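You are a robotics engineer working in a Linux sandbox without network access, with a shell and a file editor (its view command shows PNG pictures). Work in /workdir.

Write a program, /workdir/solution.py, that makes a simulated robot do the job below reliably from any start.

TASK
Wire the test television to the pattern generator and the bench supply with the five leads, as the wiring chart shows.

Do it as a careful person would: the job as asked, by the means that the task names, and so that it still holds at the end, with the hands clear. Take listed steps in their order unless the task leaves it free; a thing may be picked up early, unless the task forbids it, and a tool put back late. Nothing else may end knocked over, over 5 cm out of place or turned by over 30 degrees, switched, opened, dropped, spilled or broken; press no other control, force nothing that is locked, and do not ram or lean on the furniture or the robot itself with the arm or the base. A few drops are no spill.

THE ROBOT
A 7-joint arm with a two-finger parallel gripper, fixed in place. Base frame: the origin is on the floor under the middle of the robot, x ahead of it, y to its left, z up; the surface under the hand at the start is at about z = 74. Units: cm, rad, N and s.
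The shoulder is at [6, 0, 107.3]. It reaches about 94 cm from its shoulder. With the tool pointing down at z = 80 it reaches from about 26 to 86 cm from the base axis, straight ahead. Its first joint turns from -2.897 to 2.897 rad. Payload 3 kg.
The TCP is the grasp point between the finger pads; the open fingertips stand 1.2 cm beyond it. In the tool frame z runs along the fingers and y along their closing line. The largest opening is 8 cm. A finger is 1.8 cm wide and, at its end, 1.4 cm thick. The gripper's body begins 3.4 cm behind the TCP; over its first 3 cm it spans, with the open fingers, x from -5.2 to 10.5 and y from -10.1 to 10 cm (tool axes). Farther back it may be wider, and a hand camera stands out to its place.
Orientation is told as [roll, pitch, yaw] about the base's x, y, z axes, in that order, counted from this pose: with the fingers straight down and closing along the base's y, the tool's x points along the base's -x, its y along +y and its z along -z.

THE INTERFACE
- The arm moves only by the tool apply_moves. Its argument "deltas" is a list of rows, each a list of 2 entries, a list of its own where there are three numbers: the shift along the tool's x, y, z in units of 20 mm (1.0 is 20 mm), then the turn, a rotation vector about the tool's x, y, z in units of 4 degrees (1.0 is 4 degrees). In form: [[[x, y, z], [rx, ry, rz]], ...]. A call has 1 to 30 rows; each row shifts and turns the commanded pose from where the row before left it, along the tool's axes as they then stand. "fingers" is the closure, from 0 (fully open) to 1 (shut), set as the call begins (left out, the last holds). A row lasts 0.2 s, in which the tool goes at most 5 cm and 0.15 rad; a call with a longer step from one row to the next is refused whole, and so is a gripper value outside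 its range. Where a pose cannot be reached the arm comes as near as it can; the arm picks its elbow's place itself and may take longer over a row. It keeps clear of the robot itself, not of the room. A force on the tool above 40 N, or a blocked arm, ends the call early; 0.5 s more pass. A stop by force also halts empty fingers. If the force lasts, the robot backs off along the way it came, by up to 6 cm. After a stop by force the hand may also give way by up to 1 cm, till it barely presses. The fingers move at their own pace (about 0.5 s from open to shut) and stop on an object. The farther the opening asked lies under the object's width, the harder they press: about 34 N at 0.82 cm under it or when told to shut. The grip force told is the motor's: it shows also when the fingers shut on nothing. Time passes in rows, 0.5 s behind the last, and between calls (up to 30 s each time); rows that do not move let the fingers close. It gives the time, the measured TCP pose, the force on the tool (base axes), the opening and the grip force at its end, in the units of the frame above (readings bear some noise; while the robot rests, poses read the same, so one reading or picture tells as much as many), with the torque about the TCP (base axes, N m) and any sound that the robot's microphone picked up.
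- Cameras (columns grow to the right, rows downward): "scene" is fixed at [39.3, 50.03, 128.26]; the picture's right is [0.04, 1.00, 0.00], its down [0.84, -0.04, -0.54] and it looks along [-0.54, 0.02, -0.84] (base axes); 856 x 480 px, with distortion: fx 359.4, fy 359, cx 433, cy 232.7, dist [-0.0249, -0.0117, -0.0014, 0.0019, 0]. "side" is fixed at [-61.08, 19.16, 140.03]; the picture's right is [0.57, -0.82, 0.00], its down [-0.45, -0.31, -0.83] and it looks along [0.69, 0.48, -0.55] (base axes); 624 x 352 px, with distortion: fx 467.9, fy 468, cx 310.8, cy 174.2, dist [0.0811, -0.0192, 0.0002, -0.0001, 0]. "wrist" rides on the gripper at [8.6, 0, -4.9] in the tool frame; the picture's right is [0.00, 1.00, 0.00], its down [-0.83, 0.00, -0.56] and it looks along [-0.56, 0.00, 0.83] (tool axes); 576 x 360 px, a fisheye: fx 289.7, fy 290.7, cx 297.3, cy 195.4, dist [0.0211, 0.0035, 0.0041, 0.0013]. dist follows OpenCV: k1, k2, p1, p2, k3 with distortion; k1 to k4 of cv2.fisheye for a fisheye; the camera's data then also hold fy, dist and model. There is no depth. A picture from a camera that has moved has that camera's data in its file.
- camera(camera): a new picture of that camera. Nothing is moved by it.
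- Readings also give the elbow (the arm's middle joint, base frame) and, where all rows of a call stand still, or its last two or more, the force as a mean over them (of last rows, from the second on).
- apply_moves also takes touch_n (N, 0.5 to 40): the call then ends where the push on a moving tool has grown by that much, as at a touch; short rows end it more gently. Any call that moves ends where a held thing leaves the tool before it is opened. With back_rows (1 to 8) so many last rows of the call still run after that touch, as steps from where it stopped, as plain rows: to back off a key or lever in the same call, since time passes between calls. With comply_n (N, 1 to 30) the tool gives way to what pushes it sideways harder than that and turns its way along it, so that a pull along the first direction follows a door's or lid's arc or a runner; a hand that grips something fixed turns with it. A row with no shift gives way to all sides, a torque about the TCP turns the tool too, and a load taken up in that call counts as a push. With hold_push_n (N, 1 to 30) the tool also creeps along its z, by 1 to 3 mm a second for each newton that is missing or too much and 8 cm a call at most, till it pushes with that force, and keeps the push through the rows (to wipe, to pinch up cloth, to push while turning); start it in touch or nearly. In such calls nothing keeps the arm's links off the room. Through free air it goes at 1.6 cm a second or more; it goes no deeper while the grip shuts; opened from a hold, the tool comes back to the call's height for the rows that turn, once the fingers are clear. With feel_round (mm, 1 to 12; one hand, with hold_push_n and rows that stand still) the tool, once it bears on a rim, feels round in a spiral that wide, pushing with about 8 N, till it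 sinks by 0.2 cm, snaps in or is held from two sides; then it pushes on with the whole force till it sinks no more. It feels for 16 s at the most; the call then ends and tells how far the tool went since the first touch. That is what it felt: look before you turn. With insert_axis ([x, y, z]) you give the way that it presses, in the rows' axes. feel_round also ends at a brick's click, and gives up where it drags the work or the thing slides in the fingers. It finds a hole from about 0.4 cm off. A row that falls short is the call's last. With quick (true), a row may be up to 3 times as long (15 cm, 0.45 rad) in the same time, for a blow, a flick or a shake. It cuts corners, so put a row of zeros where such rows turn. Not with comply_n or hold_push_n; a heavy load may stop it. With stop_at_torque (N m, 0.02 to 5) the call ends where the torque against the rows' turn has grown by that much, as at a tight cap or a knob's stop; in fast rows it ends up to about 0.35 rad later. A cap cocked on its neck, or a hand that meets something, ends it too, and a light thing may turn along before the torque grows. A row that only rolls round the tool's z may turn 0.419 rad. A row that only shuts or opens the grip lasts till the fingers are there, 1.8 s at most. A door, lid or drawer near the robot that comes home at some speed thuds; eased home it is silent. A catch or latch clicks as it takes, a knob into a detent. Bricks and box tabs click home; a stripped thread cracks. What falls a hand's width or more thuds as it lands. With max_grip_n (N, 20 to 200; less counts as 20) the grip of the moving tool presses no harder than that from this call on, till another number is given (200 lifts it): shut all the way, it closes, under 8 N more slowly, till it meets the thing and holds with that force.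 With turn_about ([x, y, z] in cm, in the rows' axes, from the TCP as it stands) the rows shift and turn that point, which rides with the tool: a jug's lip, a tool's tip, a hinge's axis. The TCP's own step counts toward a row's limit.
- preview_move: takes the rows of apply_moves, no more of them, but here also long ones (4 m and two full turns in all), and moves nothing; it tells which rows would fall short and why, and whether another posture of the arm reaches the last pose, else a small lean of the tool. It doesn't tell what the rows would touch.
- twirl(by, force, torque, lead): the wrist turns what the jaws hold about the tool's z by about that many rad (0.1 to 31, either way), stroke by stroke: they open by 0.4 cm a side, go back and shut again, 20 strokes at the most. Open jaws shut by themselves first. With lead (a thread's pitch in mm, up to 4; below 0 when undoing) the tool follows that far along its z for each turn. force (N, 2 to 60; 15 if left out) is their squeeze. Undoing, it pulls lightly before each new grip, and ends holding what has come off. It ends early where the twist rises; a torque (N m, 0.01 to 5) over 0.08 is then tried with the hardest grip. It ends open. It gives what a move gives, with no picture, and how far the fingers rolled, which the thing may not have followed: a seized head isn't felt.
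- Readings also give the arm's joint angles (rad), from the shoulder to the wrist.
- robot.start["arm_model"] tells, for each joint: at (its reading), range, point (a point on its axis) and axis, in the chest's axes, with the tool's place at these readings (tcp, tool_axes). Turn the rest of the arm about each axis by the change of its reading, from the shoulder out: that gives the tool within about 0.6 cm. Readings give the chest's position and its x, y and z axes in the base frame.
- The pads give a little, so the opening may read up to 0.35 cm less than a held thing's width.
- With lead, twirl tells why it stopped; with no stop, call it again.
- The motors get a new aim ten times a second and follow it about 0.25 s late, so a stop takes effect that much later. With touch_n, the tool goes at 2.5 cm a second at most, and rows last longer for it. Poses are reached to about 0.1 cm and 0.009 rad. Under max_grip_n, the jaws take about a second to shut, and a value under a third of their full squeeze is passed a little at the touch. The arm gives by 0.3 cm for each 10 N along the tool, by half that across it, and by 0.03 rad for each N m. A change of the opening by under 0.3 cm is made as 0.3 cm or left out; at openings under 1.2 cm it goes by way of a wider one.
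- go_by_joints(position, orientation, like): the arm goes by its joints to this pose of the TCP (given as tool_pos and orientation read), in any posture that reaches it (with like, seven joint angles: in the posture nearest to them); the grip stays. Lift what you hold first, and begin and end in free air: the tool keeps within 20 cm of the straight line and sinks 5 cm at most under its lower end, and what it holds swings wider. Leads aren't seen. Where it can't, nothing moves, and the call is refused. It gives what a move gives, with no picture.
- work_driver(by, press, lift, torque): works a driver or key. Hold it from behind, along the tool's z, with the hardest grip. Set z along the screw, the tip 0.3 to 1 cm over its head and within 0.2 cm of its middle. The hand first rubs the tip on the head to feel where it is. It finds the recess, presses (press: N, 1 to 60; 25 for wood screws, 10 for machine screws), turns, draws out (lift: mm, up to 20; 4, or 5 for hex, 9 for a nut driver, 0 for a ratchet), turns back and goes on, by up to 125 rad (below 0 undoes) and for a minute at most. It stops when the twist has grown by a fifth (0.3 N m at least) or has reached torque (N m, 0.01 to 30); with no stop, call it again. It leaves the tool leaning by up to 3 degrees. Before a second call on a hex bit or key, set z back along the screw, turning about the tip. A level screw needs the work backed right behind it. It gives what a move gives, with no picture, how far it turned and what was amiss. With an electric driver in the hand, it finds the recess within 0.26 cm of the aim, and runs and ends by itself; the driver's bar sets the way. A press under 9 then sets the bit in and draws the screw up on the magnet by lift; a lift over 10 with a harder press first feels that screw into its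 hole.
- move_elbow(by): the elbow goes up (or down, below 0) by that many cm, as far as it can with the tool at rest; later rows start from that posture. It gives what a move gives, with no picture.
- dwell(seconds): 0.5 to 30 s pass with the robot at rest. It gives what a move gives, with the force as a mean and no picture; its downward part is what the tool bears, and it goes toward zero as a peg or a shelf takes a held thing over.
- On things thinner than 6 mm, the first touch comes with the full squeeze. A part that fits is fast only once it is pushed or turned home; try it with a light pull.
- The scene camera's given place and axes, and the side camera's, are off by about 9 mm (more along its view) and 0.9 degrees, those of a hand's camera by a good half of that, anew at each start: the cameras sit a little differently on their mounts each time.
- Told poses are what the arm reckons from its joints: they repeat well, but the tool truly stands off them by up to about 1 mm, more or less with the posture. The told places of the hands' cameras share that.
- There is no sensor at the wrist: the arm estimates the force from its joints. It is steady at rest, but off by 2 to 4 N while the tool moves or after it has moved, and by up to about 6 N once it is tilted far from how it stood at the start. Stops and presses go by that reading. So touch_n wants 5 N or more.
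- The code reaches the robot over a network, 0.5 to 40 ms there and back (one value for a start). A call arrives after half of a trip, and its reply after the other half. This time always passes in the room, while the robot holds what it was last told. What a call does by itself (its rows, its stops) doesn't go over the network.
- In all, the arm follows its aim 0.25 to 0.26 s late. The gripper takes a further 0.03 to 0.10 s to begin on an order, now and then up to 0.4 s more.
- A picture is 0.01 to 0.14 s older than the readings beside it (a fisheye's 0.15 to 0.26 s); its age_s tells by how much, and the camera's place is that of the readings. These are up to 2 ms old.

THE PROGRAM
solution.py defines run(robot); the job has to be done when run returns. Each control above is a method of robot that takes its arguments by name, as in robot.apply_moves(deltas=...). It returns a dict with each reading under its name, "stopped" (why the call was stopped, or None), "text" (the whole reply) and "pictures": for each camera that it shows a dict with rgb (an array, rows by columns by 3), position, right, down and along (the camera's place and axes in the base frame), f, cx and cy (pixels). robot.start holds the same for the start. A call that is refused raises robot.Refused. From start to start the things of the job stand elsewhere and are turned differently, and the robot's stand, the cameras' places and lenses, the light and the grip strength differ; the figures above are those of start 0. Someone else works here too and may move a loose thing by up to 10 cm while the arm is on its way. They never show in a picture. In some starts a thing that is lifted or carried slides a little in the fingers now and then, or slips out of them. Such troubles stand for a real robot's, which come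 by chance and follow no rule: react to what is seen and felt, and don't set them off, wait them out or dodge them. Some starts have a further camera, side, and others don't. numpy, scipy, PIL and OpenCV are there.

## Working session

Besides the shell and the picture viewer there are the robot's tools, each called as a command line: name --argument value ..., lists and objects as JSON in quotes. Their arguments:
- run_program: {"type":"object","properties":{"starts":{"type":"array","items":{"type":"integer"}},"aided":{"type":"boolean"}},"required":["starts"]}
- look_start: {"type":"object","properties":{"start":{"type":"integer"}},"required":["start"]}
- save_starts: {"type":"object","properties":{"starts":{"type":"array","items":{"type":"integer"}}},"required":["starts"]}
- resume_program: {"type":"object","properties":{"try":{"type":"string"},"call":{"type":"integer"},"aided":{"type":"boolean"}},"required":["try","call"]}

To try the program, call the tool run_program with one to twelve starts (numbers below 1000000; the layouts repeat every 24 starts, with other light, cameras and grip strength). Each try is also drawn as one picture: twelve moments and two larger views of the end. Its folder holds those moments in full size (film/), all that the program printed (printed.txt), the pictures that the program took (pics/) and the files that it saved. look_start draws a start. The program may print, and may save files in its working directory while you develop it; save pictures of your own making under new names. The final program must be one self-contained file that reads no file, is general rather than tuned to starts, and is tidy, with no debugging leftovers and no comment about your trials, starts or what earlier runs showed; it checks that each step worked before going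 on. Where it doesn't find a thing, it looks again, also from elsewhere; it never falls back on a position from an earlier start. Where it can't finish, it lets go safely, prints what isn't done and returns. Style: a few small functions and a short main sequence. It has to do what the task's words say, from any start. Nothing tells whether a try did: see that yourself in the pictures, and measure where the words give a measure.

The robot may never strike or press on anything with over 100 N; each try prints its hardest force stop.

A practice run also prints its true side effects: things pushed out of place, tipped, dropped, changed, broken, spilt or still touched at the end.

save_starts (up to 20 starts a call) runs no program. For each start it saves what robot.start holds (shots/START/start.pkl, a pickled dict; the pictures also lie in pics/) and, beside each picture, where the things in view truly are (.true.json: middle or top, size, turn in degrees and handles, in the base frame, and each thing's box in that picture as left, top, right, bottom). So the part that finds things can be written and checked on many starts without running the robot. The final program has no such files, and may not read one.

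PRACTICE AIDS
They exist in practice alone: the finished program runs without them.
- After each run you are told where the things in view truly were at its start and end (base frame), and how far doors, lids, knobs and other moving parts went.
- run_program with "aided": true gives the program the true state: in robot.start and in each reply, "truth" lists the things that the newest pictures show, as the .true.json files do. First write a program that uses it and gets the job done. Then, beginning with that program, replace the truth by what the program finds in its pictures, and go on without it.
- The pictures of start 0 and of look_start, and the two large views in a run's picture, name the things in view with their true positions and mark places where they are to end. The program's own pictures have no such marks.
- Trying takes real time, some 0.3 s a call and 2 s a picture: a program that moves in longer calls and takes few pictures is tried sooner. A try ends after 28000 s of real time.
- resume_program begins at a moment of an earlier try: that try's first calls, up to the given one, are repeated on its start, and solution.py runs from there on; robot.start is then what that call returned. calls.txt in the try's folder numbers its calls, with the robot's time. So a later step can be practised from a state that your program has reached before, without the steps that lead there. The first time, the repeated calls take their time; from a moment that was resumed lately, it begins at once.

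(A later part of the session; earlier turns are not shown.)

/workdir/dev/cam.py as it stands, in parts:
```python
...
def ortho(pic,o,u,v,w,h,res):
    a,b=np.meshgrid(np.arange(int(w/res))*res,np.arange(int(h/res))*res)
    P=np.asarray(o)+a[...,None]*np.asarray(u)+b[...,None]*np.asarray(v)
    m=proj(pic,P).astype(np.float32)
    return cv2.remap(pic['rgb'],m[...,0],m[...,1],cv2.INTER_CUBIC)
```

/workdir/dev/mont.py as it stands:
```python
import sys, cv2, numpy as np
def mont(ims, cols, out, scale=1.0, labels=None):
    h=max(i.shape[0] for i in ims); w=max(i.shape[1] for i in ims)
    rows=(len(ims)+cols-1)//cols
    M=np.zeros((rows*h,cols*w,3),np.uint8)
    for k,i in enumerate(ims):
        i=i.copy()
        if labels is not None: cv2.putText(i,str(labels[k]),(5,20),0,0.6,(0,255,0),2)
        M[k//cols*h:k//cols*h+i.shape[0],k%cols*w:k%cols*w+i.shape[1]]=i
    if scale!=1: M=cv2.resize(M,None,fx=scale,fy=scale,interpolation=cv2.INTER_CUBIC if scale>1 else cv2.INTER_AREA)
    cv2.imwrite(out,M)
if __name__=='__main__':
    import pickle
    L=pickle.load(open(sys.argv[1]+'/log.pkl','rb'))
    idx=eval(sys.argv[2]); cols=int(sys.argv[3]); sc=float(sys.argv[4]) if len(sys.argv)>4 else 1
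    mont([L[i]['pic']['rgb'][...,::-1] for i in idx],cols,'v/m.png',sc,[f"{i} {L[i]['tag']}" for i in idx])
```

```bash
cd /workdir; cat > dev/t2.py <<'EOF'
import pickle,sys,json; sys.path.insert(0,'dev')
from cam import *; from mont import mont
from scipy import ndimage as ndi
ims=[]
for i in range(24):
    s=pickle.load(open(f'shots/{i}/start.pkl','rb')); pic=s['pictures']['wrist']
    res=0.3
    o=ortho(pic,[-40,-70,74.3],[1,0,0],[0,1,0],130,160,res)
    f=np.log(cv2.GaussianBlur(o.astype(np.float32),(0,0),0.7)+10)
    warm=f[...,0]-f[...,2]; bg=ndi.median_filter(warm,11)
    X,Y=np.meshgrid(np.arange(o.shape[1])*res-40,np.arange(o.shape[0])*res-70)
    m=(warm>0.1)&(bg<-0.15)&(np.hypot(X,Y)<85)
    n,lab,st,c=cv2.connectedComponentsWithStats(m.astype(np.uint8))
    C=np.zeros((2,2)); pts=[]
    for k in range(1,n):
        P=np.c_[X[lab==k],Y[lab==k]]
        if np.ptp(P,axis=0).max()>6: C+=np.cov(P.T)*len(P); pts.append(P)
    mm=np.vstack(pts).mean(0); d=np.linalg.eigh(C)[1][:,0]; d*=np.sign(d@mm)
    print(i,round(np.degrees(np.arctan2(d[1],d[0]))),round(d@mm),round(np.cross(np.r_[d,0],np.r_[mm,0])[2]),sum(map(len,pts)))
EOF
python3 dev/t2.py
```

```text
0 80 54 -18 349
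1 51 50 -19 663
2 39 57 3 563
3 40 57 0 567
4 85 52 -7 469
5 0 52 -12 881
6 52 52 -24 609
7 3 52 -21 698
8 -5 50 22 309
9 -3 51 -8 618
10 43 61 -12 658
11 36 52 12 533
12 3 50 -3 804
13 47 57 -5 411
14 9 49 -15 231
15 2 52 -17 739
16 3 50 -11 689
17 -4 52 -14 943
18 7 48 -25 715
19 54 51 -23 453
20 7 50 -6 709
21 46 58 -6 614Traceback (most recent call last):
  File "/workdir/dev/t2.py", line 18, in <module>
    mm=np.vstack(pts).mean(0); d=np.linalg.eigh(C)[1][:,0]; d*=np.sign(d@mm)
       ~~~~~~~~~^^^^^
    return _nx.concatenate(arrs, 0, dtype=dtype, casting=casting)
           ~~~~~~~~~~~~~~~^^^^^^^^^^^^^^^^^^^^^^^^^^^^^^^^^^^^^^^
ValueError: need at least one array to concatenate
```

```bash
cd /workdir; cat > dev/core.py <<'EOF'
import numpy as np
import cv2
from scipy import ndimage
from scipy.optimize import least_squares
from scipy.spatial.transform import Rotation

TABLE = 74.0
UP = np.array([0.0, 0.0, 1.0])
TOOL_DOWN = np.diag([-1.0, 1.0, -1.0])
PITCH = 3.75
RING = 1.0
SOCKET_Z = TABLE + 4.4


def turn(rotvec):
    return Rotation.from_rotvec(rotvec).as_matrix()


def heading(yaw):
    return np.array([np.cos(yaw), np.sin(yaw), 0.0])


def wrap(angle):
    return (angle + np.pi) % (2 * np.pi) - np.pi


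def attitude(yaw, tilt=0.0, roll=0.0):
    """Tool axes, facing along yaw, with the fingertips swung forward by tilt."""
    return Rotation.from_euler("xyz", [roll, -tilt, yaw]).as_matrix() @ TOOL_DOWN


class View:
    """A picture of the hand camera with its place corrected by the mount error."""

    def __init__(self, picture, mount, balance=None):
        self.picture = picture
        self.K = np.array([[picture["f"], 0, picture["cx"]], [0, picture["fy"], picture["cy"]], [0, 0, 1.0]])
        self.dist = np.array(picture["dist"], float)
        self.log = np.log(picture["rgb"].astype(np.float32) + 8)
        if balance is None:
            blueness = self.log[..., 2] - self.log[..., 0]
            mat = np.median(self.log[blueness > np.percentile(blueness, 70)], axis=0)
            balance = mat - mat.mean() - np.float32([-0.30, 0.06, 0.24])
        self.balance = balance
        self.log -= balance
        self.mounted(mount)

    def mounted(self, mount):
        told = np.array([self.picture[k] for k in ("right", "down", "along")], float)
        self.eye = self.picture["position"] + mount[:3] @ told
        self.axes = turn(mount[3:]) @ told
        return self

    def project(self, points):
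        c = (np.asarray(points, float) - self.eye) @ self.axes.T
        r = np.hypot(c[..., 0], c[..., 1]) + 1e-9
        angle = np.arctan2(r, c[..., 2])
        scale = angle * np.polyval([*self.dist[::-1], 1], angle ** 2) / r
        return c[..., :2] * scale[..., None] * self.K.diagonal()[:2] + self.K[:2, 2]

    def rays(self, pixels):
        flat = cv2.fisheye.undistortPoints(np.reshape(pixels, (-1, 1, 2)).astype(float), self.K, self.dist)[:, 0]
        rays = np.c_[flat, np.ones(len(flat))] @ self.axes
        return rays / np.linalg.norm(rays, axis=1, keepdims=True)

    def sees(self, points, margin=3):
        uv = self.project(points)
        return np.all((uv > margin) & (uv < np.array(self.log.shape[1::-1]) - 1 - margin), axis=-1)

    def sample(self, points, image=None):
        """Log colours at a two-dimensional array of points in space."""
        uv = self.project(points).astype(np.float32)
        return cv2.remap(self.log if image is None else image, uv, None, cv2.INTER_LINEAR, borderMode=cv2.BORDER_REPLICATE)


def grid(centre, across, down, width, height, step):
    a, b = np.meshgrid(np.arange(-width / 2, width / 2 + 1e-6, step), np.arange(-height / 2, height / 2 + 1e-6, step))
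    return np.asarray(centre, float) + a[..., None] * across + b[..., None] * down


def blur(image, sigma):
    return cv2.GaussianBlur(image, (0, 0), sigma)


def peaks(score, size, least):
    return np.argwhere((score == ndimage.maximum_filter(score, size)) & (score > least))


class Arm:
    """Moves to poses in the base frame and keeps track of the commanded pose."""

    def __init__(self, robot):
        self.robot = robot
        self.mount = np.zeros(6)
        self.balance = None
        self.read(robot.start)
        self.aim, self.aim_axes = self.pos, self.axes

    def read(self, reply):
        self.reply = reply
        self.pos = np.array(reply["tool_pos"], float)
        self.axes = Rotation.from_euler("xyz", reply["orientation"]).as_matrix() @ TOOL_DOWN
        self.force = np.array(reply["force"], float)
        self.gap = reply["finger_gap"]

    def move(self, pos=None, axes=None, step=3.0, rest=0, **options):
        """Goes straight to a pose; returns False if the move was stopped on the way."""
        pos = self.aim if pos is None else np.asarray(pos, float)
        axes = self.aim_axes if axes is None else axes
        shift, spin = pos - self.aim, Rotation.from_matrix(self.aim_axes.T @ axes).as_rotvec()
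        n = int(max(np.linalg.norm(shift) / step, np.linalg.norm(spin) / 0.11)) + 1
        rows = [[(shift @ self.aim_axes @ turn(spin * i / n) / n / 2).tolist(), (np.degrees(spin) / n / 4).tolist()]
                for i in range(n)] + [[[0, 0, 0], [0, 0, 0]]] * rest
        for first in range(0, len(rows), 30):
            self.read(self.robot.apply_moves(deltas=rows[first:first + 30], **options))
            if self.reply["stopped"]:
                self.aim, self.aim_axes = self.pos, self.axes
                return False
        self.aim, self.aim_axes = pos, axes
        return True

    def look(self):
        view = View(self.robot.camera(camera="wrist")["pictures"]["wrist"], self.mount, self.balance)
        return view


def cord_heading(view):
    """Direction across the red and yellow cords, away from the robot, or None if none is in view."""
    points = grid([0, 0, TABLE + 0.3], heading(0), heading(np.pi / 2), 160, 160, 0.3)
    log = blur(view.sample(points), 0.7)
    warm = log[..., 0] - log[..., 2]
    ground = ndimage.median_filter(warm, 11)
    labels, count = ndimage.label((warm > 0) & (ground < -0.25) & view.sees(points)
                                  & (np.linalg.norm(points[..., :2], axis=-1) < 80), np.ones((3, 3)))
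    cords = [p for p in (points[labels == k + 1][:, :2] for k in range(count)) if np.ptp(p, axis=0).max() > 6]
    if not cords:
        return None
    across = np.linalg.eigh(sum(np.cov(p.T) * len(p) for p in cords))[1][:, 0]
    across *= np.sign(across @ np.vstack(cords).mean(0))
    return np.arctan2(across[1], across[0])


def find_triples(view, yaw):
    """The white rings that stand between a yellow and a red one: generator first, then television."""
    ahead, left = heading(yaw), heading(yaw + np.pi / 2)
    points = grid(75 * ahead - 10 * left + SOCKET_Z * UP, left, ahead, 110, 50, 0.2)
    r, g, b = np.moveaxis(view.sample(points), -1, 0)
    yellow, red, white = [(blur(m, 2.5) - blur(m, 8)) * view.sees(points) for m in (g - b, r - g, np.minimum(r, b))]
    triples = []
    for y in peaks(yellow, 9, 0.12):
        for q in peaks(red, 9, 0.12):
            span = points[tuple(y)] - points[tuple(q)]
            line = ndimage.map_coordinates(white, np.linspace(y, q, 5).T, order=1)
            score = min(yellow[tuple(y)], red[tuple(q)], line[2] - max(line[1], line[3]))
            if abs(np.linalg.norm(span) - 2 * PITCH) < 0.9 and span @ left > 1.6 * PITCH and score > 0.12:
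                triples.append((score, points[tuple(q)] + span / 2, span / np.linalg.norm(span)))
    pairs = [(a[0] + b[0], a[1], b[1]) for a in triples for b in triples
             if 18 < (a[1] - b[1]) @ a[2] < 45 and all(np.linalg.norm(np.cross(a[1] - b[1], t[2])) < 4 for t in (a, b))]
    return max(pairs, key=lambda p: p[0])[1:] if pairs else None
EOF
cat > dev/dbg.py <<'EOF'

import pickle, time
np.set_printoptions(suppress=True, precision=2, linewidth=200)
LOG=[]; TAG=['']
_look=Arm.look
def look(self):
    rep=self.robot.camera(camera='wrist'); pic=rep['pictures']['wrist']
    import sys
    LOG.append(dict(tag=TAG[0] or sys._getframe(1).f_code.co_name,pic=pic,p=self.pos.copy(),R=self.axes.copy(),truth=rep.get('truth'),gap=self.gap,mount=self.mount.copy(),balance=self.balance,clock=self.reply['clock']))
    return View(pic,self.mount,self.balance)
Arm.look=look
def save(): pickle.dump(LOG,open('log.pkl','wb'))
EOF
cat > dev/e3.py <<'EOF'
def run(robot):
    try: main(robot)
    finally: save()
def main(robot):
    arm=Arm(robot)
    v=View(robot.start['pictures']['wrist'],arm.mount)
    yaw=cord_heading(v); print('yaw0',np.degrees(yaw))
    arm.move(45*heading(yaw)-8*heading(yaw+np.pi/2)+102*UP,attitude(yaw),rest=1,fingers=0.0)
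    v=arm.look(); arm.balance=v.balance
    g,t=find_triples(v,yaw)
    left=(g-t)/np.linalg.norm(g-t); yaw=np.arctan2(left[1],left[0])-np.pi/2; ahead=heading(yaw)
    print('RES',np.degrees(yaw),g@ahead,g@left,t@left,np.linalg.norm(g-t))
    def spot(s,d,h): return (g+s*left-d*ahead)*[1,1,0]+(TABLE+h)*UP
    r=np.radians
    arm.move(spot(15,12,22),attitude(yaw))
    for s,d,h,y,ti,ro in [(17,6,14,0,25,0),(12,8,15,35,5,0),(4,6,14,0,25,20),(0,6,13,-35,20,0),(-10,8,16,0,10,-20),(-20,6,13,30,25,0),(-24,5,12,0,25,0),(-29,7,14,-35,5,0),
         (-33,8,22,0,-15,0),(-8,8,22,0,-15,0),(17,8,22,0,-15,0)]:
        arm.move(spot(s,d,h),attitude(yaw+r(y),r(ti),r(ro)),rest=1,fingers=0.0 if len(LOG)%2 else 1.0); arm.look()
        print(arm.pos-arm.aim, Rotation.from_matrix(arm.axes@arm.aim_axes.T).as_rotvec()*57.3, arm.reply['stopped'])
EOF
cat > dev/t3.py <<'EOF'
import pickle,sys; sys.path.insert(0,'dev')
from core import *
for i in range(24):
    s=pickle.load(open(f'shots/{i}/start.pkl','rb')); v=View(s['pictures']['wrist'],np.zeros(6))
    y=cord_heading(v); print(i,np.degrees(y).round(),v.balance.round(2),find_triples(v,y))
EOF
python3 dev/t3.py; cat dev/core.py dev/dbg.py dev/e3.py > solution.py
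```

```text
0 80.0 [ 0.12 -0.04 -0.09] (array([ 4.18996404, 73.82617558, 78.4       ]), array([31.48032297, 73.90561052, 78.4       ]))
1 51.0 [ 0.09 -0.02 -0.06] (array([61.21322611, 48.3379866 , 78.4       ]), array([80.68771119, 29.32734666, 78.4       ]))
2 40.0 [ 0.05 -0.01 -0.04] (array([62.18269154, 48.76794923, 78.4       ]), array([82.39075047, 29.01334586, 78.4       ]))
3 40.0 [ 0.07 -0.03 -0.04] None
4 80.0 [ 0.13 -0.02 -0.1 ] (array([ 3.95061883, 72.92518502, 78.4       ]), array([30.63242674, 72.77983534, 78.4       ]))
5 -0.0 [ 0.11 -0.02 -0.09] (array([ 72.33127273, -10.19985219,  78.4       ]), array([ 72.44062598, -37.80126595,  78.4       ]))
6 52.0 [ 0.07 -0.04 -0.03] None
7 4.0 [ 0.1  -0.03 -0.06] (array([72.08492304, -9.58873661, 78.4       ]), array([ 72.62707828, -36.11035171,  78.4       ]))
8 -4.0 [ 0.16 -0.05 -0.11] (array([73.30097789,  1.8912007 , 78.4       ]), array([ 73.69026805, -24.59744693,  78.4       ]))
9 -3.0 [ 0.04 -0.03 -0.  ] None
10 43.0 [ 0.05 -0.04 -0.01] None
11 36.0 [ 0.07 -0.02 -0.05] None
12 4.0 [ 0.11 -0.04 -0.08] (array([74.41994725, -2.95490304, 78.4       ]), array([ 73.63676776, -31.05537688,  78.4       ]))
13 47.0 [ 0.08 -0.03 -0.05] (array([54.54080201, 55.23287894, 78.4       ]), array([73.44035422, 36.50170369, 78.4       ]))
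14 9.0 [ 0.08 -0.04 -0.05] None
15 2.0 [ 0.06 -0.03 -0.03] (array([74.38541956, -9.23630644, 78.4       ]), array([ 74.23335084, -36.15092839,  78.4       ]))
16 3.0 [ 0.02 -0.03  0.02] (array([73.19969977, -4.1296432 , 78.4       ]), array([ 73.48696228, -31.75006102,  78.4       ]))
17 -4.0 [ 0.09 -0.02 -0.06] None
18 8.0 [ 0.06 -0.03 -0.03] (array([ 73.69276733, -15.0138617 ,  78.4       ]), array([ 73.68899464, -42.46436234,  78.4       ]))
19 52.0 [ 0.12 -0.03 -0.09] None
20 7.0 [ 0.04 -0.01 -0.03] (array([73.54115913, -0.44487536, 78.4       ]), array([ 73.60521997, -27.9557077 ,  78.4       ]))
21 46.0 [-0.02 -0.01  0.03] (array([59.09967394, 52.55091379, 78.4       ]), array([79.01793706, 33.15728612, 78.4       ]))
22 5.0 [ 0.2  -0.04 -0.16] None
23 36.0 [ 0.08 -0.02 -0.06] None
```

```bash
cd /workdir; sed -i 's/np.float32(\[-0.30, 0.06, 0.24\])/np.float32([-0.24, 0.04, 0.20])/; s/(ground < -0.25)/(ground < -0.2)/' dev/core.py; cat dev/core.py dev/dbg.py dev/e3.py > solution.py
```

```text
(no output)
```

run_program --starts '[0,1,5,22]' --aided true

```text
start 0: the program ran to its end; ended at 31 s after 25 calls; force stops 0; side effects: none; picture: runs/005_start0/film.png
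truly, at the start (base frame, cm): blue power lead middle [5.8, 61.7, 74.3]; blue power plug middle [-19.6, 63.2, 74.6], turned 87.0 degrees; blue power plug middle [31.3, 60.5, 74.6], turned -93.0 degrees; black digital lead middle [6.8, 68.3, 74.3]; black digital plug middle [-18.6, 67.3, 74.6], turned 92.0 degrees; black digital plug middle [32.2, 69.3, 74.6], turned -88.0 degrees; yellow video lead middle [12.3, 51.9, 74.3]; yellow video plug middle [-13.3, 51.8, 74.6], turned 89.0 degrees; yellow video plug middle [38.0, 51.9, 74.6], turned -90.0 degrees; white audio lead middle [17.3, 65.4, 74.3]; white audio plug middle [-8.3, 66.0, 74.6], turned 89.0 degrees; white audio plug middle [43.0, 65.0, 74.6], turned -91.0 degrees; red audio lead middle [12.7, 51.4, 74.4]; red audio plug middle [-12.4, 56.8, 74.6], turned 83.0 degrees; red audio plug middle [37.7, 45.4, 74.6], turned -103.0 degrees
truly, at the end (base frame, cm): blue power lead middle [5.8, 61.7, 74.3]; blue power plug middle [-19.6, 63.2, 74.6], turned 87.0 degrees; blue power plug middle [31.3, 60.5, 74.6], turned -93.0 degrees; black digital lead middle [6.8, 68.3, 74.3]; black digital plug middle [-18.6, 67.3, 74.6], turned 92.0 degrees; black digital plug middle [32.2, 69.3, 74.6], turned -88.0 degrees; yellow video lead middle [12.3, 51.9, 74.3]; yellow video plug middle [-13.3, 51.8, 74.6], turned 89.0 degrees; yellow video plug middle [38.0, 51.9, 74.6], turned -90.0 degrees; white audio lead middle [17.3, 65.4, 74.3]; white audio plug middle [-8.3, 66.0, 74.6], turned 89.0 degrees; white audio plug middle [43.0, 65.0, 74.6], turned -91.0 degrees; red audio lead middle [12.7, 51.4, 74.4]; red audio plug middle [-12.4, 56.8, 74.6], turned 83.0 degrees; red audio plug middle [37.7, 45.4, 74.6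], turned -103.0 degrees; brass thumb nut middle [-28.1, 64.9, 74.7], turned -180.0 degrees
yaw0 80.31539255212233
RES 89.98406121320579 73.81855452175822 -3.7511342708860496 -31.140183177338066 27.389048906452018
[-0.02 -0.05 -0.02] [-0.08 -0.05  0.12] None
[-0.06 -0.03 -0.01] [0.08 0.06 0.09] None
[ 0.01 -0.01  0.  ] [-0.19 -0.11 -0.14] None
[-0.04 -0.03 -0.04] [ 0.03  0.24 -0.02] None
[ 0.02  0.05 -0.02] [0.03 0.   0.03] None
[0.02 0.01 0.07] [-0.12  0.05  0.16] None
[-0.03  0.04  0.  ] [-0.13  0.    0.03] None
[ 0.01 -0.04  0.  ] [-0.2  -0.07  0.12] None
[-0.09 -0.05  0.05] [ 0.1  -0.28  0.22] None
[-0.14 -0.06 -0.01] [ 0.1  -0.17  0.19] None
[-0.15 -0.03 -0.02] [ 0.1  -0.11  0.11] None

start 1: the program ran to its end; ended at 29 s after 25 calls; force stops 0; side effects: none; picture: runs/005_start1/film.png
truly, at the start (base frame, cm): blue power lead middle [51.6, 37.3, 74.3]; blue power plug middle [32.6, 54.2, 74.6], turned 48.0 degrees; blue power plug middle [70.7, 20.5, 74.6], turned -132.0 degrees; black digital lead middle [66.6, 37.2, 74.3]; black digital plug middle [50.1, 56.3, 74.6], turned 41.0 degrees; black digital plug middle [82.7, 17.7, 74.6], turned -140.0 degrees; yellow video lead middle [44.4, 25.7, 74.3]; yellow video plug middle [31.9, 46.4, 74.6], turned 38.0 degrees; yellow video plug middle [62.3, 8.7, 74.6], turned -135.0 degrees; white audio lead middle [69.9, 34.4, 74.3]; white audio plug middle [49.9, 50.1, 74.6], turned 46.0 degrees; white audio plug middle [89.6, 18.3, 74.6], turned -128.0 degrees; red audio lead middle [47.5, 30.5, 74.4]; red audio plug middle [26.6, 45.0, 74.6], turned 49.0 degrees; red audio plug middle [68.1, 15.7, 74.6], turned -125.0 degrees; white spacer middle [25.9, 58.5, 74.6], turned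 135.0 degrees
truly, at the end (base frame, cm): blue power lead middle [51.6, 37.3, 74.3]; blue power plug middle [32.6, 54.2, 74.6], turned 48.0 degrees; blue power plug middle [70.7, 20.5, 74.6], turned -132.0 degrees; black digital lead middle [66.6, 37.2, 74.3]; black digital plug middle [50.1, 56.3, 74.6], turned 41.0 degrees; black digital plug middle [82.7, 17.7, 74.6], turned -140.0 degrees; yellow video lead middle [44.4, 25.7, 74.3]; yellow video plug middle [31.9, 46.4, 74.6], turned 38.0 degrees; yellow video plug middle [62.3, 8.7, 74.6], turned -135.0 degrees; white audio lead middle [69.9, 34.4, 74.3]; white audio plug middle [49.9, 50.1, 74.6], turned 46.0 degrees; white audio plug middle [89.6, 18.3, 74.6], turned -128.0 degrees; red audio lead middle [47.5, 30.5, 74.4]; red audio plug middle [26.6, 45.0, 74.6], turned 49.0 degrees; red audio plug middle [68.1, 15.7, 74.6], turned -125.0 degrees; wiring chart middle [63.3, 74.3, 90.4], turned -47.0 degrees
yaw0 51.2252224410409
RES 45.49354142097756 77.72618405343545 -10.389432731936752 -37.424595021074595 27.035162289137837
[-0.01  0.01 -0.01] [-0.16 -0.13  0.02] None
[ 0.01 -0.02 -0.03] [-0.2  -0.08 -0.  ] None
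[ 0.   -0.02 -0.07] [-0.21  0.06 -0.05] None
[ 0.   -0.   -0.04] [-0.21 -0.04 -0.2 ] None
[-0.01 -0.09 -0.01] [-0.22 -0.1   0.07] None
[-0.   -0.06 -0.03] [-0.04 -0.1  -0.03] None
[-0.03 -0.08  0.04] [ 0.12 -0.34 -0.19] None
[-0.07  0.    0.04] [-0.12 -0.01 -0.19] None
[-0.34  0.35 -1.09] [ 1.14 -2.53 -4.77] None
[ 1.09  1.86 -1.42] [ 1.15 -2.37 -4.62] None
[ 2.55  3.27 -1.83] [ 1.06 -2.68 -4.67] None

start 5: the program crashed; ended at 2 s after 2 calls; force stops 0; side effects: none; picture: runs/005_start5/film.png
truly, at the start (base frame, cm): blue power lead middle [60.5, -16.2, 74.3]; blue power plug middle [60.4, 9.3, 74.6], turned 0.0 degrees; blue power plug middle [60.8, -41.7, 74.6], turned -180.0 degrees; black digital lead middle [68.3, -14.3, 74.3]; black digital plug middle [69.1, 11.1, 74.6], turned -1.0 degrees; black digital plug middle [66.0, -39.7, 74.7], turned 169.0 degrees; yellow video lead middle [50.1, -7.3, 74.3]; yellow video plug middle [49.4, 18.4, 74.6], turned 1.0 degrees; yellow video plug middle [50.8, -33.0, 74.6], turned -179.0 degrees; white audio lead middle [66.0, -24.2, 74.3]; white audio plug middle [63.8, 1.3, 74.6], turned -1.0 degrees; white audio plug middle [71.9, -49.2, 74.6], turned -169.0 degrees; red audio lead middle [55.6, -15.3, 74.3]; red audio plug middle [57.1, 10.4, 74.6], turned -3.0 degrees; red audio plug middle [54.3, -40.9, 74.6], turned 177.0 degrees
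truly, at the end (base frame, cm): blue power lead middle [60.5, -16.2, 74.3]; blue power plug middle [60.4, 9.3, 74.6], turned 0.0 degrees; blue power plug middle [60.8, -41.7, 74.6], turned -180.0 degrees; black digital lead middle [68.3, -14.3, 74.3]; black digital plug middle [69.1, 11.1, 74.6], turned -1.0 degrees; black digital plug middle [66.0, -39.7, 74.7], turned 169.0 degrees; yellow video lead middle [50.1, -7.3, 74.3]; yellow video plug middle [49.4, 18.4, 74.6], turned 1.0 degrees; yellow video plug middle [50.8, -33.0, 74.6], turned -179.0 degrees; white audio lead middle [66.0, -24.2, 74.3]; white audio plug middle [63.8, 1.3, 74.6], turned -1.0 degrees; white audio plug middle [71.9, -49.2, 74.6], turned -169.0 degrees; red audio lead middle [55.6, -15.3, 74.3]; red audio plug middle [57.1, 10.4, 74.6], turned -3.0 degrees; red audio plug middle [54.3, -40.9, 74.6], turned 177.0 degrees; white spacer middle [54.7, 23.1, 74.6], turned 90.0 degrees
yaw0 -0.3882177295105446
Traceback (most recent call last):
  File "solution.py", line 173, in run
    try: main(robot)
         ~~~~^^^^^^^
  File "solution.py", line 181, in main
    g,t=find_triples(v,yaw)
    ^^^
TypeError: cannot unpack non-iterable NoneType object

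start 22: the program ran to its end; ended at 31 s after 25 calls; force stops 0; side effects: none; picture: runs/005_start22/film.png
truly, at the start (base frame, cm): blue power lead middle [59.6, -5.6, 74.4]; blue power plug middle [57.8, 19.6, 74.6], turned 1.0 degrees; blue power plug middle [68.5, -27.6, 75.3], turned -132.0 degrees; black digital lead middle [67.0, -6.5, 74.3]; black digital plug middle [65.0, 18.8, 74.6], turned 5.0 degrees; black digital plug middle [69.1, -31.9, 74.7], turned -176.0 degrees; yellow video lead middle [48.0, -8.0, 74.3]; yellow video plug middle [46.1, 17.6, 74.6], turned 4.0 degrees; yellow video plug middle [49.9, -33.6, 74.6], turned -176.0 degrees; white audio lead middle [65.7, -18.9, 74.3]; white audio plug middle [63.4, 6.7, 74.6], turned 5.0 degrees; white audio plug middle [68.3, -44.5, 74.6], turned -175.0 degrees; red audio lead middle [58.1, -15.4, 74.4]; red audio plug middle [56.2, 9.9, 74.6], turned -2.0 degrees; red audio plug middle [59.5, -40.7, 74.6], turned -177.0 degrees
truly, at the end (base frame, cm): blue power lead middle [59.6, -5.6, 74.4]; blue power plug middle [57.8, 19.6, 74.6], turned 1.0 degrees; blue power plug middle [68.5, -27.6, 75.3], turned -132.0 degrees; black digital lead middle [67.0, -6.5, 74.3]; black digital plug middle [65.0, 18.8, 74.6], turned 5.0 degrees; black digital plug middle [69.1, -31.9, 74.7], turned -176.0 degrees; yellow video lead middle [48.0, -8.0, 74.3]; yellow video plug middle [46.1, 17.6, 74.6], turned 4.0 degrees; yellow video plug middle [49.9, -33.6, 74.6], turned -176.0 degrees; white audio lead middle [65.7, -18.9, 74.3]; white audio plug middle [63.4, 6.7, 74.6], turned 5.0 degrees; white audio plug middle [68.3, -44.5, 74.6], turned -175.0 degrees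; red audio lead middle [58.1, -15.4, 74.4]; red audio plug middle [56.2, 9.9, 74.6], turned -2.0 degrees; red audio plug middle [59.5, -40.7, 74.6], turned -177.0 degrees; brass thumb nut middle [64.9, 28.1, 74.7], turned 90.0 degrees
yaw0 5.0758006674942955
RES -1.054688063746291 74.5099644045563 -2.6580452275543 -29.81333937068633 27.155294143132032
[ 0.08 -0.02  0.09] [0.21 0.19 0.06] None
[0.02 0.07 0.07] [ 0.15 -0.02  0.04] None
[-0.04 -0.08  0.06] [-0.05  0.08 -0.06] None
[0.03 0.04 0.03] [-0.17  0.13 -0.12] None
[0.   0.06 0.05] [ 0.   -0.03 -0.15] None
[-0.08  0.01  0.05] [ 0.05 -0.08 -0.24] None
[-0.08  0.07  0.15] [-0.32 -0.26 -0.41] None
[-0.08  0.02  0.14] [-0.1  -0.05 -0.16] None
[-0.03  0.05  0.12] [ 0.    0.01 -0.15] None
[-0.01  0.09  0.03] [ 0.11 -0.11 -0.18] None
[0.05 0.12 0.03] [ 0.11 -0.11 -0.01] None
```

```bash
cd /workdir; for d in $(ls -d runs/* | tail -4); do echo $d; cat $d/printed.txt; done
```

```text
runs/005_start0
yaw0 80.31539255212233
RES 89.98406121320579 73.81855452175822 -3.7511342708860496 -31.140183177338066 27.389048906452018
[-0.02 -0.05 -0.02] [-0.08 -0.05  0.12] None
[-0.06 -0.03 -0.01] [0.08 0.06 0.09] None
[ 0.01 -0.01  0.  ] [-0.19 -0.11 -0.14] None
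[-0.04 -0.03 -0.04] [ 0.03  0.24 -0.02] None
[ 0.02  0.05 -0.02] [0.03 0.   0.03] None
[0.02 0.01 0.07] [-0.12  0.05  0.16] None
[-0.03  0.04  0.  ] [-0.13  0.    0.03] None
[ 0.01 -0.04  0.  ] [-0.2  -0.07  0.12] None
[-0.09 -0.05  0.05] [ 0.1  -0.28  0.22] None
[-0.14 -0.06 -0.01] [ 0.1  -0.17  0.19] None
[-0.15 -0.03 -0.02] [ 0.1  -0.11  0.11] None
runs/005_start1
yaw0 51.2252224410409
RES 45.49354142097756 77.72618405343545 -10.389432731936752 -37.424595021074595 27.035162289137837
[-0.01  0.01 -0.01] [-0.16 -0.13  0.02] None
[ 0.01 -0.02 -0.03] [-0.2  -0.08 -0.  ] None
[ 0.   -0.02 -0.07] [-0.21  0.06 -0.05] None
[ 0.   -0.   -0.04] [-0.21 -0.04 -0.2 ] None
[-0.01 -0.09 -0.01] [-0.22 -0.1   0.07] None
[-0.   -0.06 -0.03] [-0.04 -0.1  -0.03] None
[-0.03 -0.08  0.04] [ 0.12 -0.34 -0.19] None
[-0.07  0.    0.04] [-0.12 -0.01 -0.19] None
[-0.34  0.35 -1.09] [ 1.14 -2.53 -4.77] None
[ 1.09  1.86 -1.42] [ 1.15 -2.37 -4.62] None
[ 2.55  3.27 -1.83] [ 1.06 -2.68 -4.67] None
runs/005_start22
yaw0 5.0758006674942955
RES -1.054688063746291 74.5099644045563 -2.6580452275543 -29.81333937068633 27.155294143132032
[ 0.08 -0.02  0.09] [0.21 0.19 0.06] None
[0.02 0.07 0.07] [ 0.15 -0.02  0.04] None
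[-0.04 -0.08  0.06] [-0.05  0.08 -0.06] None
[0.03 0.04 0.03] [-0.17  0.13 -0.12] None
[0.   0.06 0.05] [ 0.   -0.03 -0.15] None
[-0.08  0.01  0.05] [ 0.05 -0.08 -0.24] None
[-0.08  0.07  0.15] [-0.32 -0.26 -0.41] None
[-0.08  0.02  0.14] [-0.1  -0.05 -0.16] None
[-0.03  0.05  0.12] [ 0.    0.01 -0.15] None
[-0.01  0.09  0.03] [ 0.11 -0.11 -0.18] None
[0.05 0.12 0.03] [ 0.11 -0.11 -0.01] None
runs/005_start5
yaw0 -0.3882177295105446
Traceback (most recent call last):
  File "solution.py", line 173, in run
    try: main(robot)
         ~~~~^^^^^^^
  File "solution.py", line 181, in main
    g,t=find_triples(v,yaw)
    ^^^
TypeError: cannot unpack non-iterable NoneType object
```

```bash
cd /workdir; python3 dev/mont.py runs/005_start22 "range(12)" 3 0.9; cat > dev/t4.py <<'EOF'
import pickle,sys; sys.path.insert(0,'dev')
from core import *
from mont import mont
np.set_printoptions(suppress=True, precision=2, linewidth=200)
def measure_ring(view, centre, left, reach):
    """Pixel of the middle of a socket's ring near the given place, or None."""
    step=0.05
    points = grid(centre, -left, -UP, 2*reach+3, 2*reach+3, step)
    patch = view.sample(points)
    angles=np.linspace(0,2*np.pi,48,endpoint=False); rim=np.c_[np.cos(angles),np.sin(angles)]
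    gx,gy=[cv2.Sobel(blur(patch,1.5),cv2.CV_32F,*d)/8/step for d in ((1,0),(0,1))]
    kx=np.zeros((47,47),np.float32); ky=kx.copy()
    a,b=np.meshgrid(*[np.arange(-23,24)*step]*2); r=np.hypot(a,b)+1e-9
    w=np.exp(-((r-RING)/0.06)**2/2); w/=w.sum()
    resp=-(cv2.filter2D(gx,-1,w*a/r)+cv2.filter2D(gy,-1,w*b/r))
    score=np.linalg.norm(np.maximum(resp,0),axis=-1)
    score[np.linalg.norm(points-centre,axis=-1)>reach]=0
    i,j=np.unravel_index(score.argmax(),score.shape)
    colour=np.maximum(resp[i,j],0)/max(score[i,j],1e-6)
    radii=np.arange(0.7,1.3,0.01)
    spokes=points[i,j]+radii[None,:,None]*(-rim[:,None,:1]*left-rim[:,None,1:]*UP)
    if not view.sees(spokes).all() or score[i,j]<0.6: return None
    prof=np.exp(view.sample(spokes))@colour
    slope=-ndimage.gaussian_filter1d(prof,4,axis=1,order=1)
    edge=rim*radii[slope.argmax(1)][:,None]
    fit=least_squares(lambda x:np.linalg.norm(edge-x[:2],axis=1)-x[2],[0,0,RING],loss='cauchy',f_scale=0.03)
    if np.mean(np.abs(fit.fun)<0.06)<0.8: return None
    return view.project(points[i,j]-fit.x[0]*left-fit.x[1]*UP), fit.x[2], score[i,j]
for d in sys.argv[1:]:
    L=pickle.load(open(d+'/log.pkl','rb'))
    V=[View(l['pic'],np.zeros(6),L[1]['balance']) for l in L]
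    s=np.arctan2(-L[0]['R'][1,0],-L[0]['R'][0,0])
    g,t=find_triples(V[0],s); left=(g-t)/np.linalg.norm(g-t); ahead=np.cross(left,UP)
    S=[g+18.6*left,g+22.3*left]+[g+k*PITCH*left for k in (2,1,0,-1)]+[t+k*PITCH*left for k in (4,1,0,-1,-2)]
    mount=np.zeros(6); S=np.array(S)
    for reach in (1.5,0.6):
        obs=[]
        for i,v in enumerate(V[:9]):
            v.mounted(mount)
            for k,c in enumerate(S):
                ray=c-v.eye
                if not v.sees(c) or ray@ahead<0.5*np.linalg.norm(ray) or np.linalg.norm(ray)>32: continue
                m=measure_ring(v,c,left,reach)
                if m: obs.append((i,k,*m))
        def res(x):
            out=[]
            for v in V: v.mounted(x[:6])
            for i,k,uv,_,_ in obs: out.append(V[i].project(x[6+3*k:9+3*k])-uv)
            return np.r_[np.ravel(out),x[:3]*0.5,x[3:6]*30,(x[6:]-S.ravel())*0.1]
        f=least_squares(res,np.r_[mount,S.ravel()],loss='soft_l1',f_scale=0.5)
        mount=f.x[:6]; S=f.x[6:].reshape(-1,3)
        print(d,len(obs),'rms',np.sqrt(np.mean(f.fun[:2*len(obs)]**2)),'mount',mount[:3],np.degrees(mount[3:]),'radius',np.mean([o[3] for o in obs]),np.std([o[3] for o in obs]))
    cov=np.linalg.inv(f.jac.T@f.jac); print('sd',np.sqrt(np.diag(cov))[:9]*0.3)
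    y=np.round(np.arctan2(ahead[1],ahead[0])/(np.pi/4))*np.pi/4
    print(np.c_[S@heading(y),S@heading(y+np.pi/2),S[:,2],[sum(o[1]==k for o in obs) for k in range(len(S))]].T)
EOF
python3 dev/t4.py runs/005_start0 runs/005_start1 runs/005_start22
```

```text
runs/005_start0 43 rms 0.35989315092837176 mount [-0.32 -0.28  0.25] [-0.15 -0.05 -0.06] radius 0.989135146183246 0.009126875383199957
runs/005_start0 44 rms 0.35516317828391364 mount [-0.31 -0.27  0.25] [-0.17 -0.02 -0.06] radius 0.9493588501680076 0.007161849606748762
sd [0.02 0.04 0.02 0.   0.   0.   0.03 0.04 0.04]
[[ 73.18  73.18  73.21  73.24  73.27  73.26  73.23  73.15  73.17  73.08  73.07]
 [ 14.28  17.98   3.15  -0.56  -4.28  -7.98 -16.46 -27.55 -31.22 -34.85 -38.49]
 [ 78.39  78.39  78.4   78.38  78.36  78.38  78.41  78.49  78.48  78.55  78.56]
 [  3.     3.     5.     5.     5.     6.     4.     4.     4.     3.     2.  ]]
runs/005_start1 48 rms 0.5444989177719891 mount [0.49 0.24 0.  ] [ 0.07 -0.05 -0.05] radius 0.9392790612499123 0.015906679069775668
runs/005_start1 48 rms 0.5456619670002291 mount [0.49 0.24 0.  ] [ 0.08 -0.05 -0.04] radius 0.9518338770175854 0.006190034574433201
sd [0.03 0.04 0.02 0.   0.   0.   0.03 0.05 0.05]
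[[ 78.13  78.11  78.21  78.26  78.3   78.27  78.29  78.14  78.13  78.14  78.26]
 [  9.37  13.05  -1.71  -5.41  -9.12 -12.81 -21.33 -32.43 -36.09 -39.77 -43.49]
 [ 78.54  78.55  78.51  78.49  78.47  78.5   78.5   78.6   78.61  78.61  78.52]
 [  3.     3.     5.     5.     5.     7.     5.     4.     4.     4.     3.  ]]
runs/005_start22 41 rms 0.3408106836325534 mount [ 0.13 -0.4   0.03] [-0.26  0.5   0.08] radius 1.0004143960201004 0.03229783072220698
runs/005_start22 42 rms 0.3417278078041405 mount [ 0.13 -0.39  0.04] [-0.3   0.5   0.08] radius 0.9524054818092648 0.018019479584092092
sd [0.03 0.04 0.02 0.   0.   0.   0.04 0.03 0.04]
[[ 73.28  73.36  73.24  73.17  73.16  73.21  73.2   73.25  73.26  73.33  73.24]
 [ 14.4   18.13   3.24  -0.44  -4.12  -7.86 -16.38 -27.45 -31.16 -34.91 -38.56]
 [ 78.48  78.43  78.48  78.52  78.53  78.49  78.49  78.46  78.45  78.4   78.49]
 [  3.     2.     4.     5.     5.     6.     4.     4.     4.     3.     2.  ]]
```

View /workdir/v/m.png

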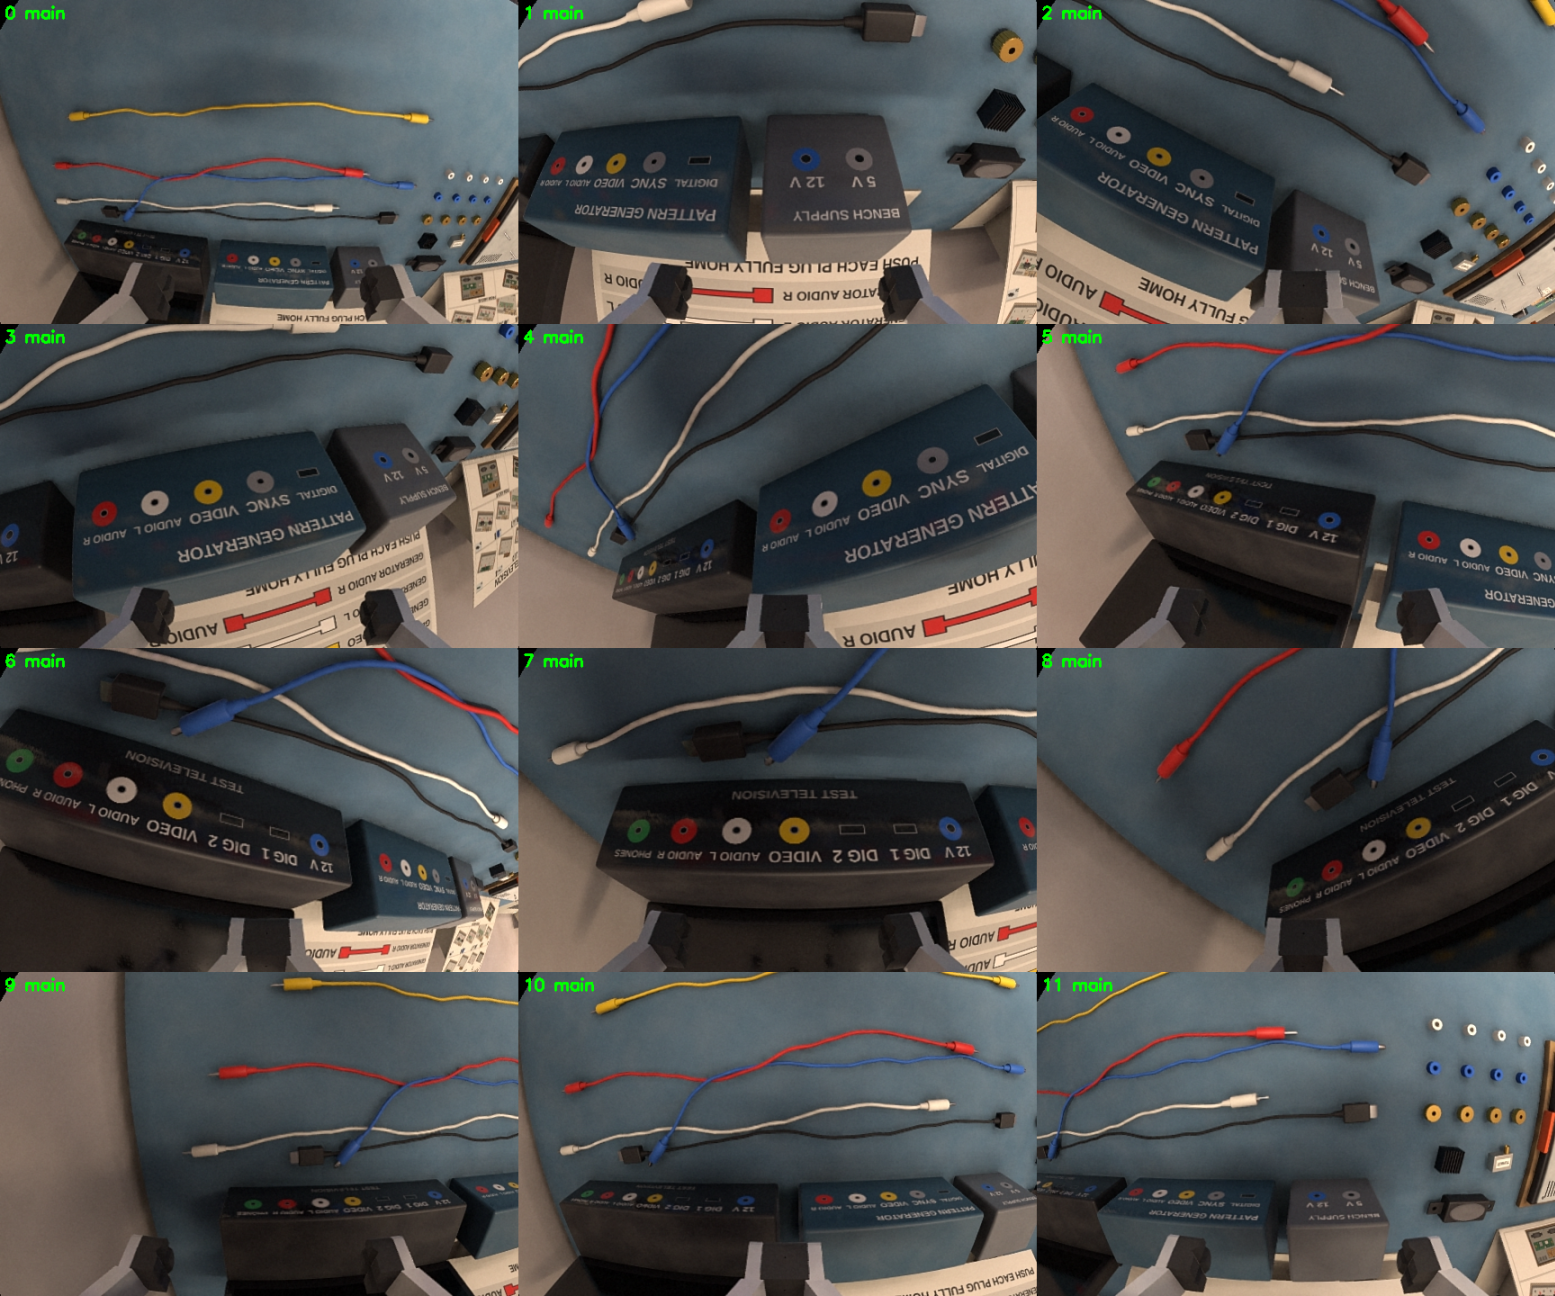

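```bash
cd /workdir
cat > dev/t5.py <<'EOF'
import pickle,sys; sys.path.insert(0,'dev')
from core import *
from mont import mont
L=pickle.load(open('runs/005_start0/log.pkl','rb'))
m=np.r_[-0.31,-0.27,0.25,np.radians([-0.17,-0.02,-0.06])]
ims=[]
T={}
for l in L:
    for t in l['truth'] if isinstance(l['truth'],list) else l['truth']['things']:
        if 'plug' in t['name']: T[tuple(t['centre'])]=t
print(L[3]['truth'][:2])
for c,t in T.items():
    c=np.array(c); c[2]=74.65; ax=heading(np.radians(t['yaw']+90)); side=np.cross(UP,ax)
    best=min(L,key=lambda l:(np.linalg.norm(l['pic']['position']-c)+3*abs((l['pic']['position']-c)@ax)) if View(l['pic'],m).sees(c,30) else 1e9)
    v=View(best['pic'],m)
    im=v.sample(grid(c,ax,-side,8,3.6,0.0125),best['pic']['rgb'])[...,::-1].copy()
    for k in range(-3,4): cv2.line(im,(320+k*80,0),(320+k*80,14),(255,255,255))
    for k in range(-1,2): cv2.line(im,(0,144+k*80),(14,144+k*80),(255,255,255))
    print(t['name'],(v.eye-c)@np.array([ax,side,UP]).T)
    ims.append(im)
mont(ims,2,'v/m.png')
EOF
python3 dev/t5.py
```

```text
[{'name': 'blue power lead', 'centre': [5.8, 61.7, 74.3], 'corners': [[29.0, 60.6, 74.6], [29.0, 60.6, 74.6], [-17.4, 63.1, 74.6], [-17.4, 63.1, 74.6]], 'top_z': 74.6}, {'name': 'blue power plug', 'centre': [-19.6, 63.2, 74.6], 'size': [1.3, 1.3, 5.0], 'yaw': 87.0, 'tilt': 90, 'foot_top_z': [73.9, 75.4]}]
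blue power plug [-6.81128788  4.24177294 27.964861  ]
blue power plug [-3.35640739 -1.40903983 17.176558  ]
black digital plug [-5.3433464   9.45717416 13.829883  ]
black digital plug [-3.54653723 -9.57170746 12.919148  ]
yellow video plug [-25.17787652  -7.24812346  28.015425  ]
yellow video plug [-23.619349 -17.414222  31.930809]
white audio plug [ 4.4901456   8.04452207 13.829883  ]
white audio plug [-5.8662147 -6.4951358 28.045869 ]
red audio plug [ 0.83570905 -1.71852733 27.964861  ]
red audio plug [-20.26650985 -15.88020334  31.930809  ]
```

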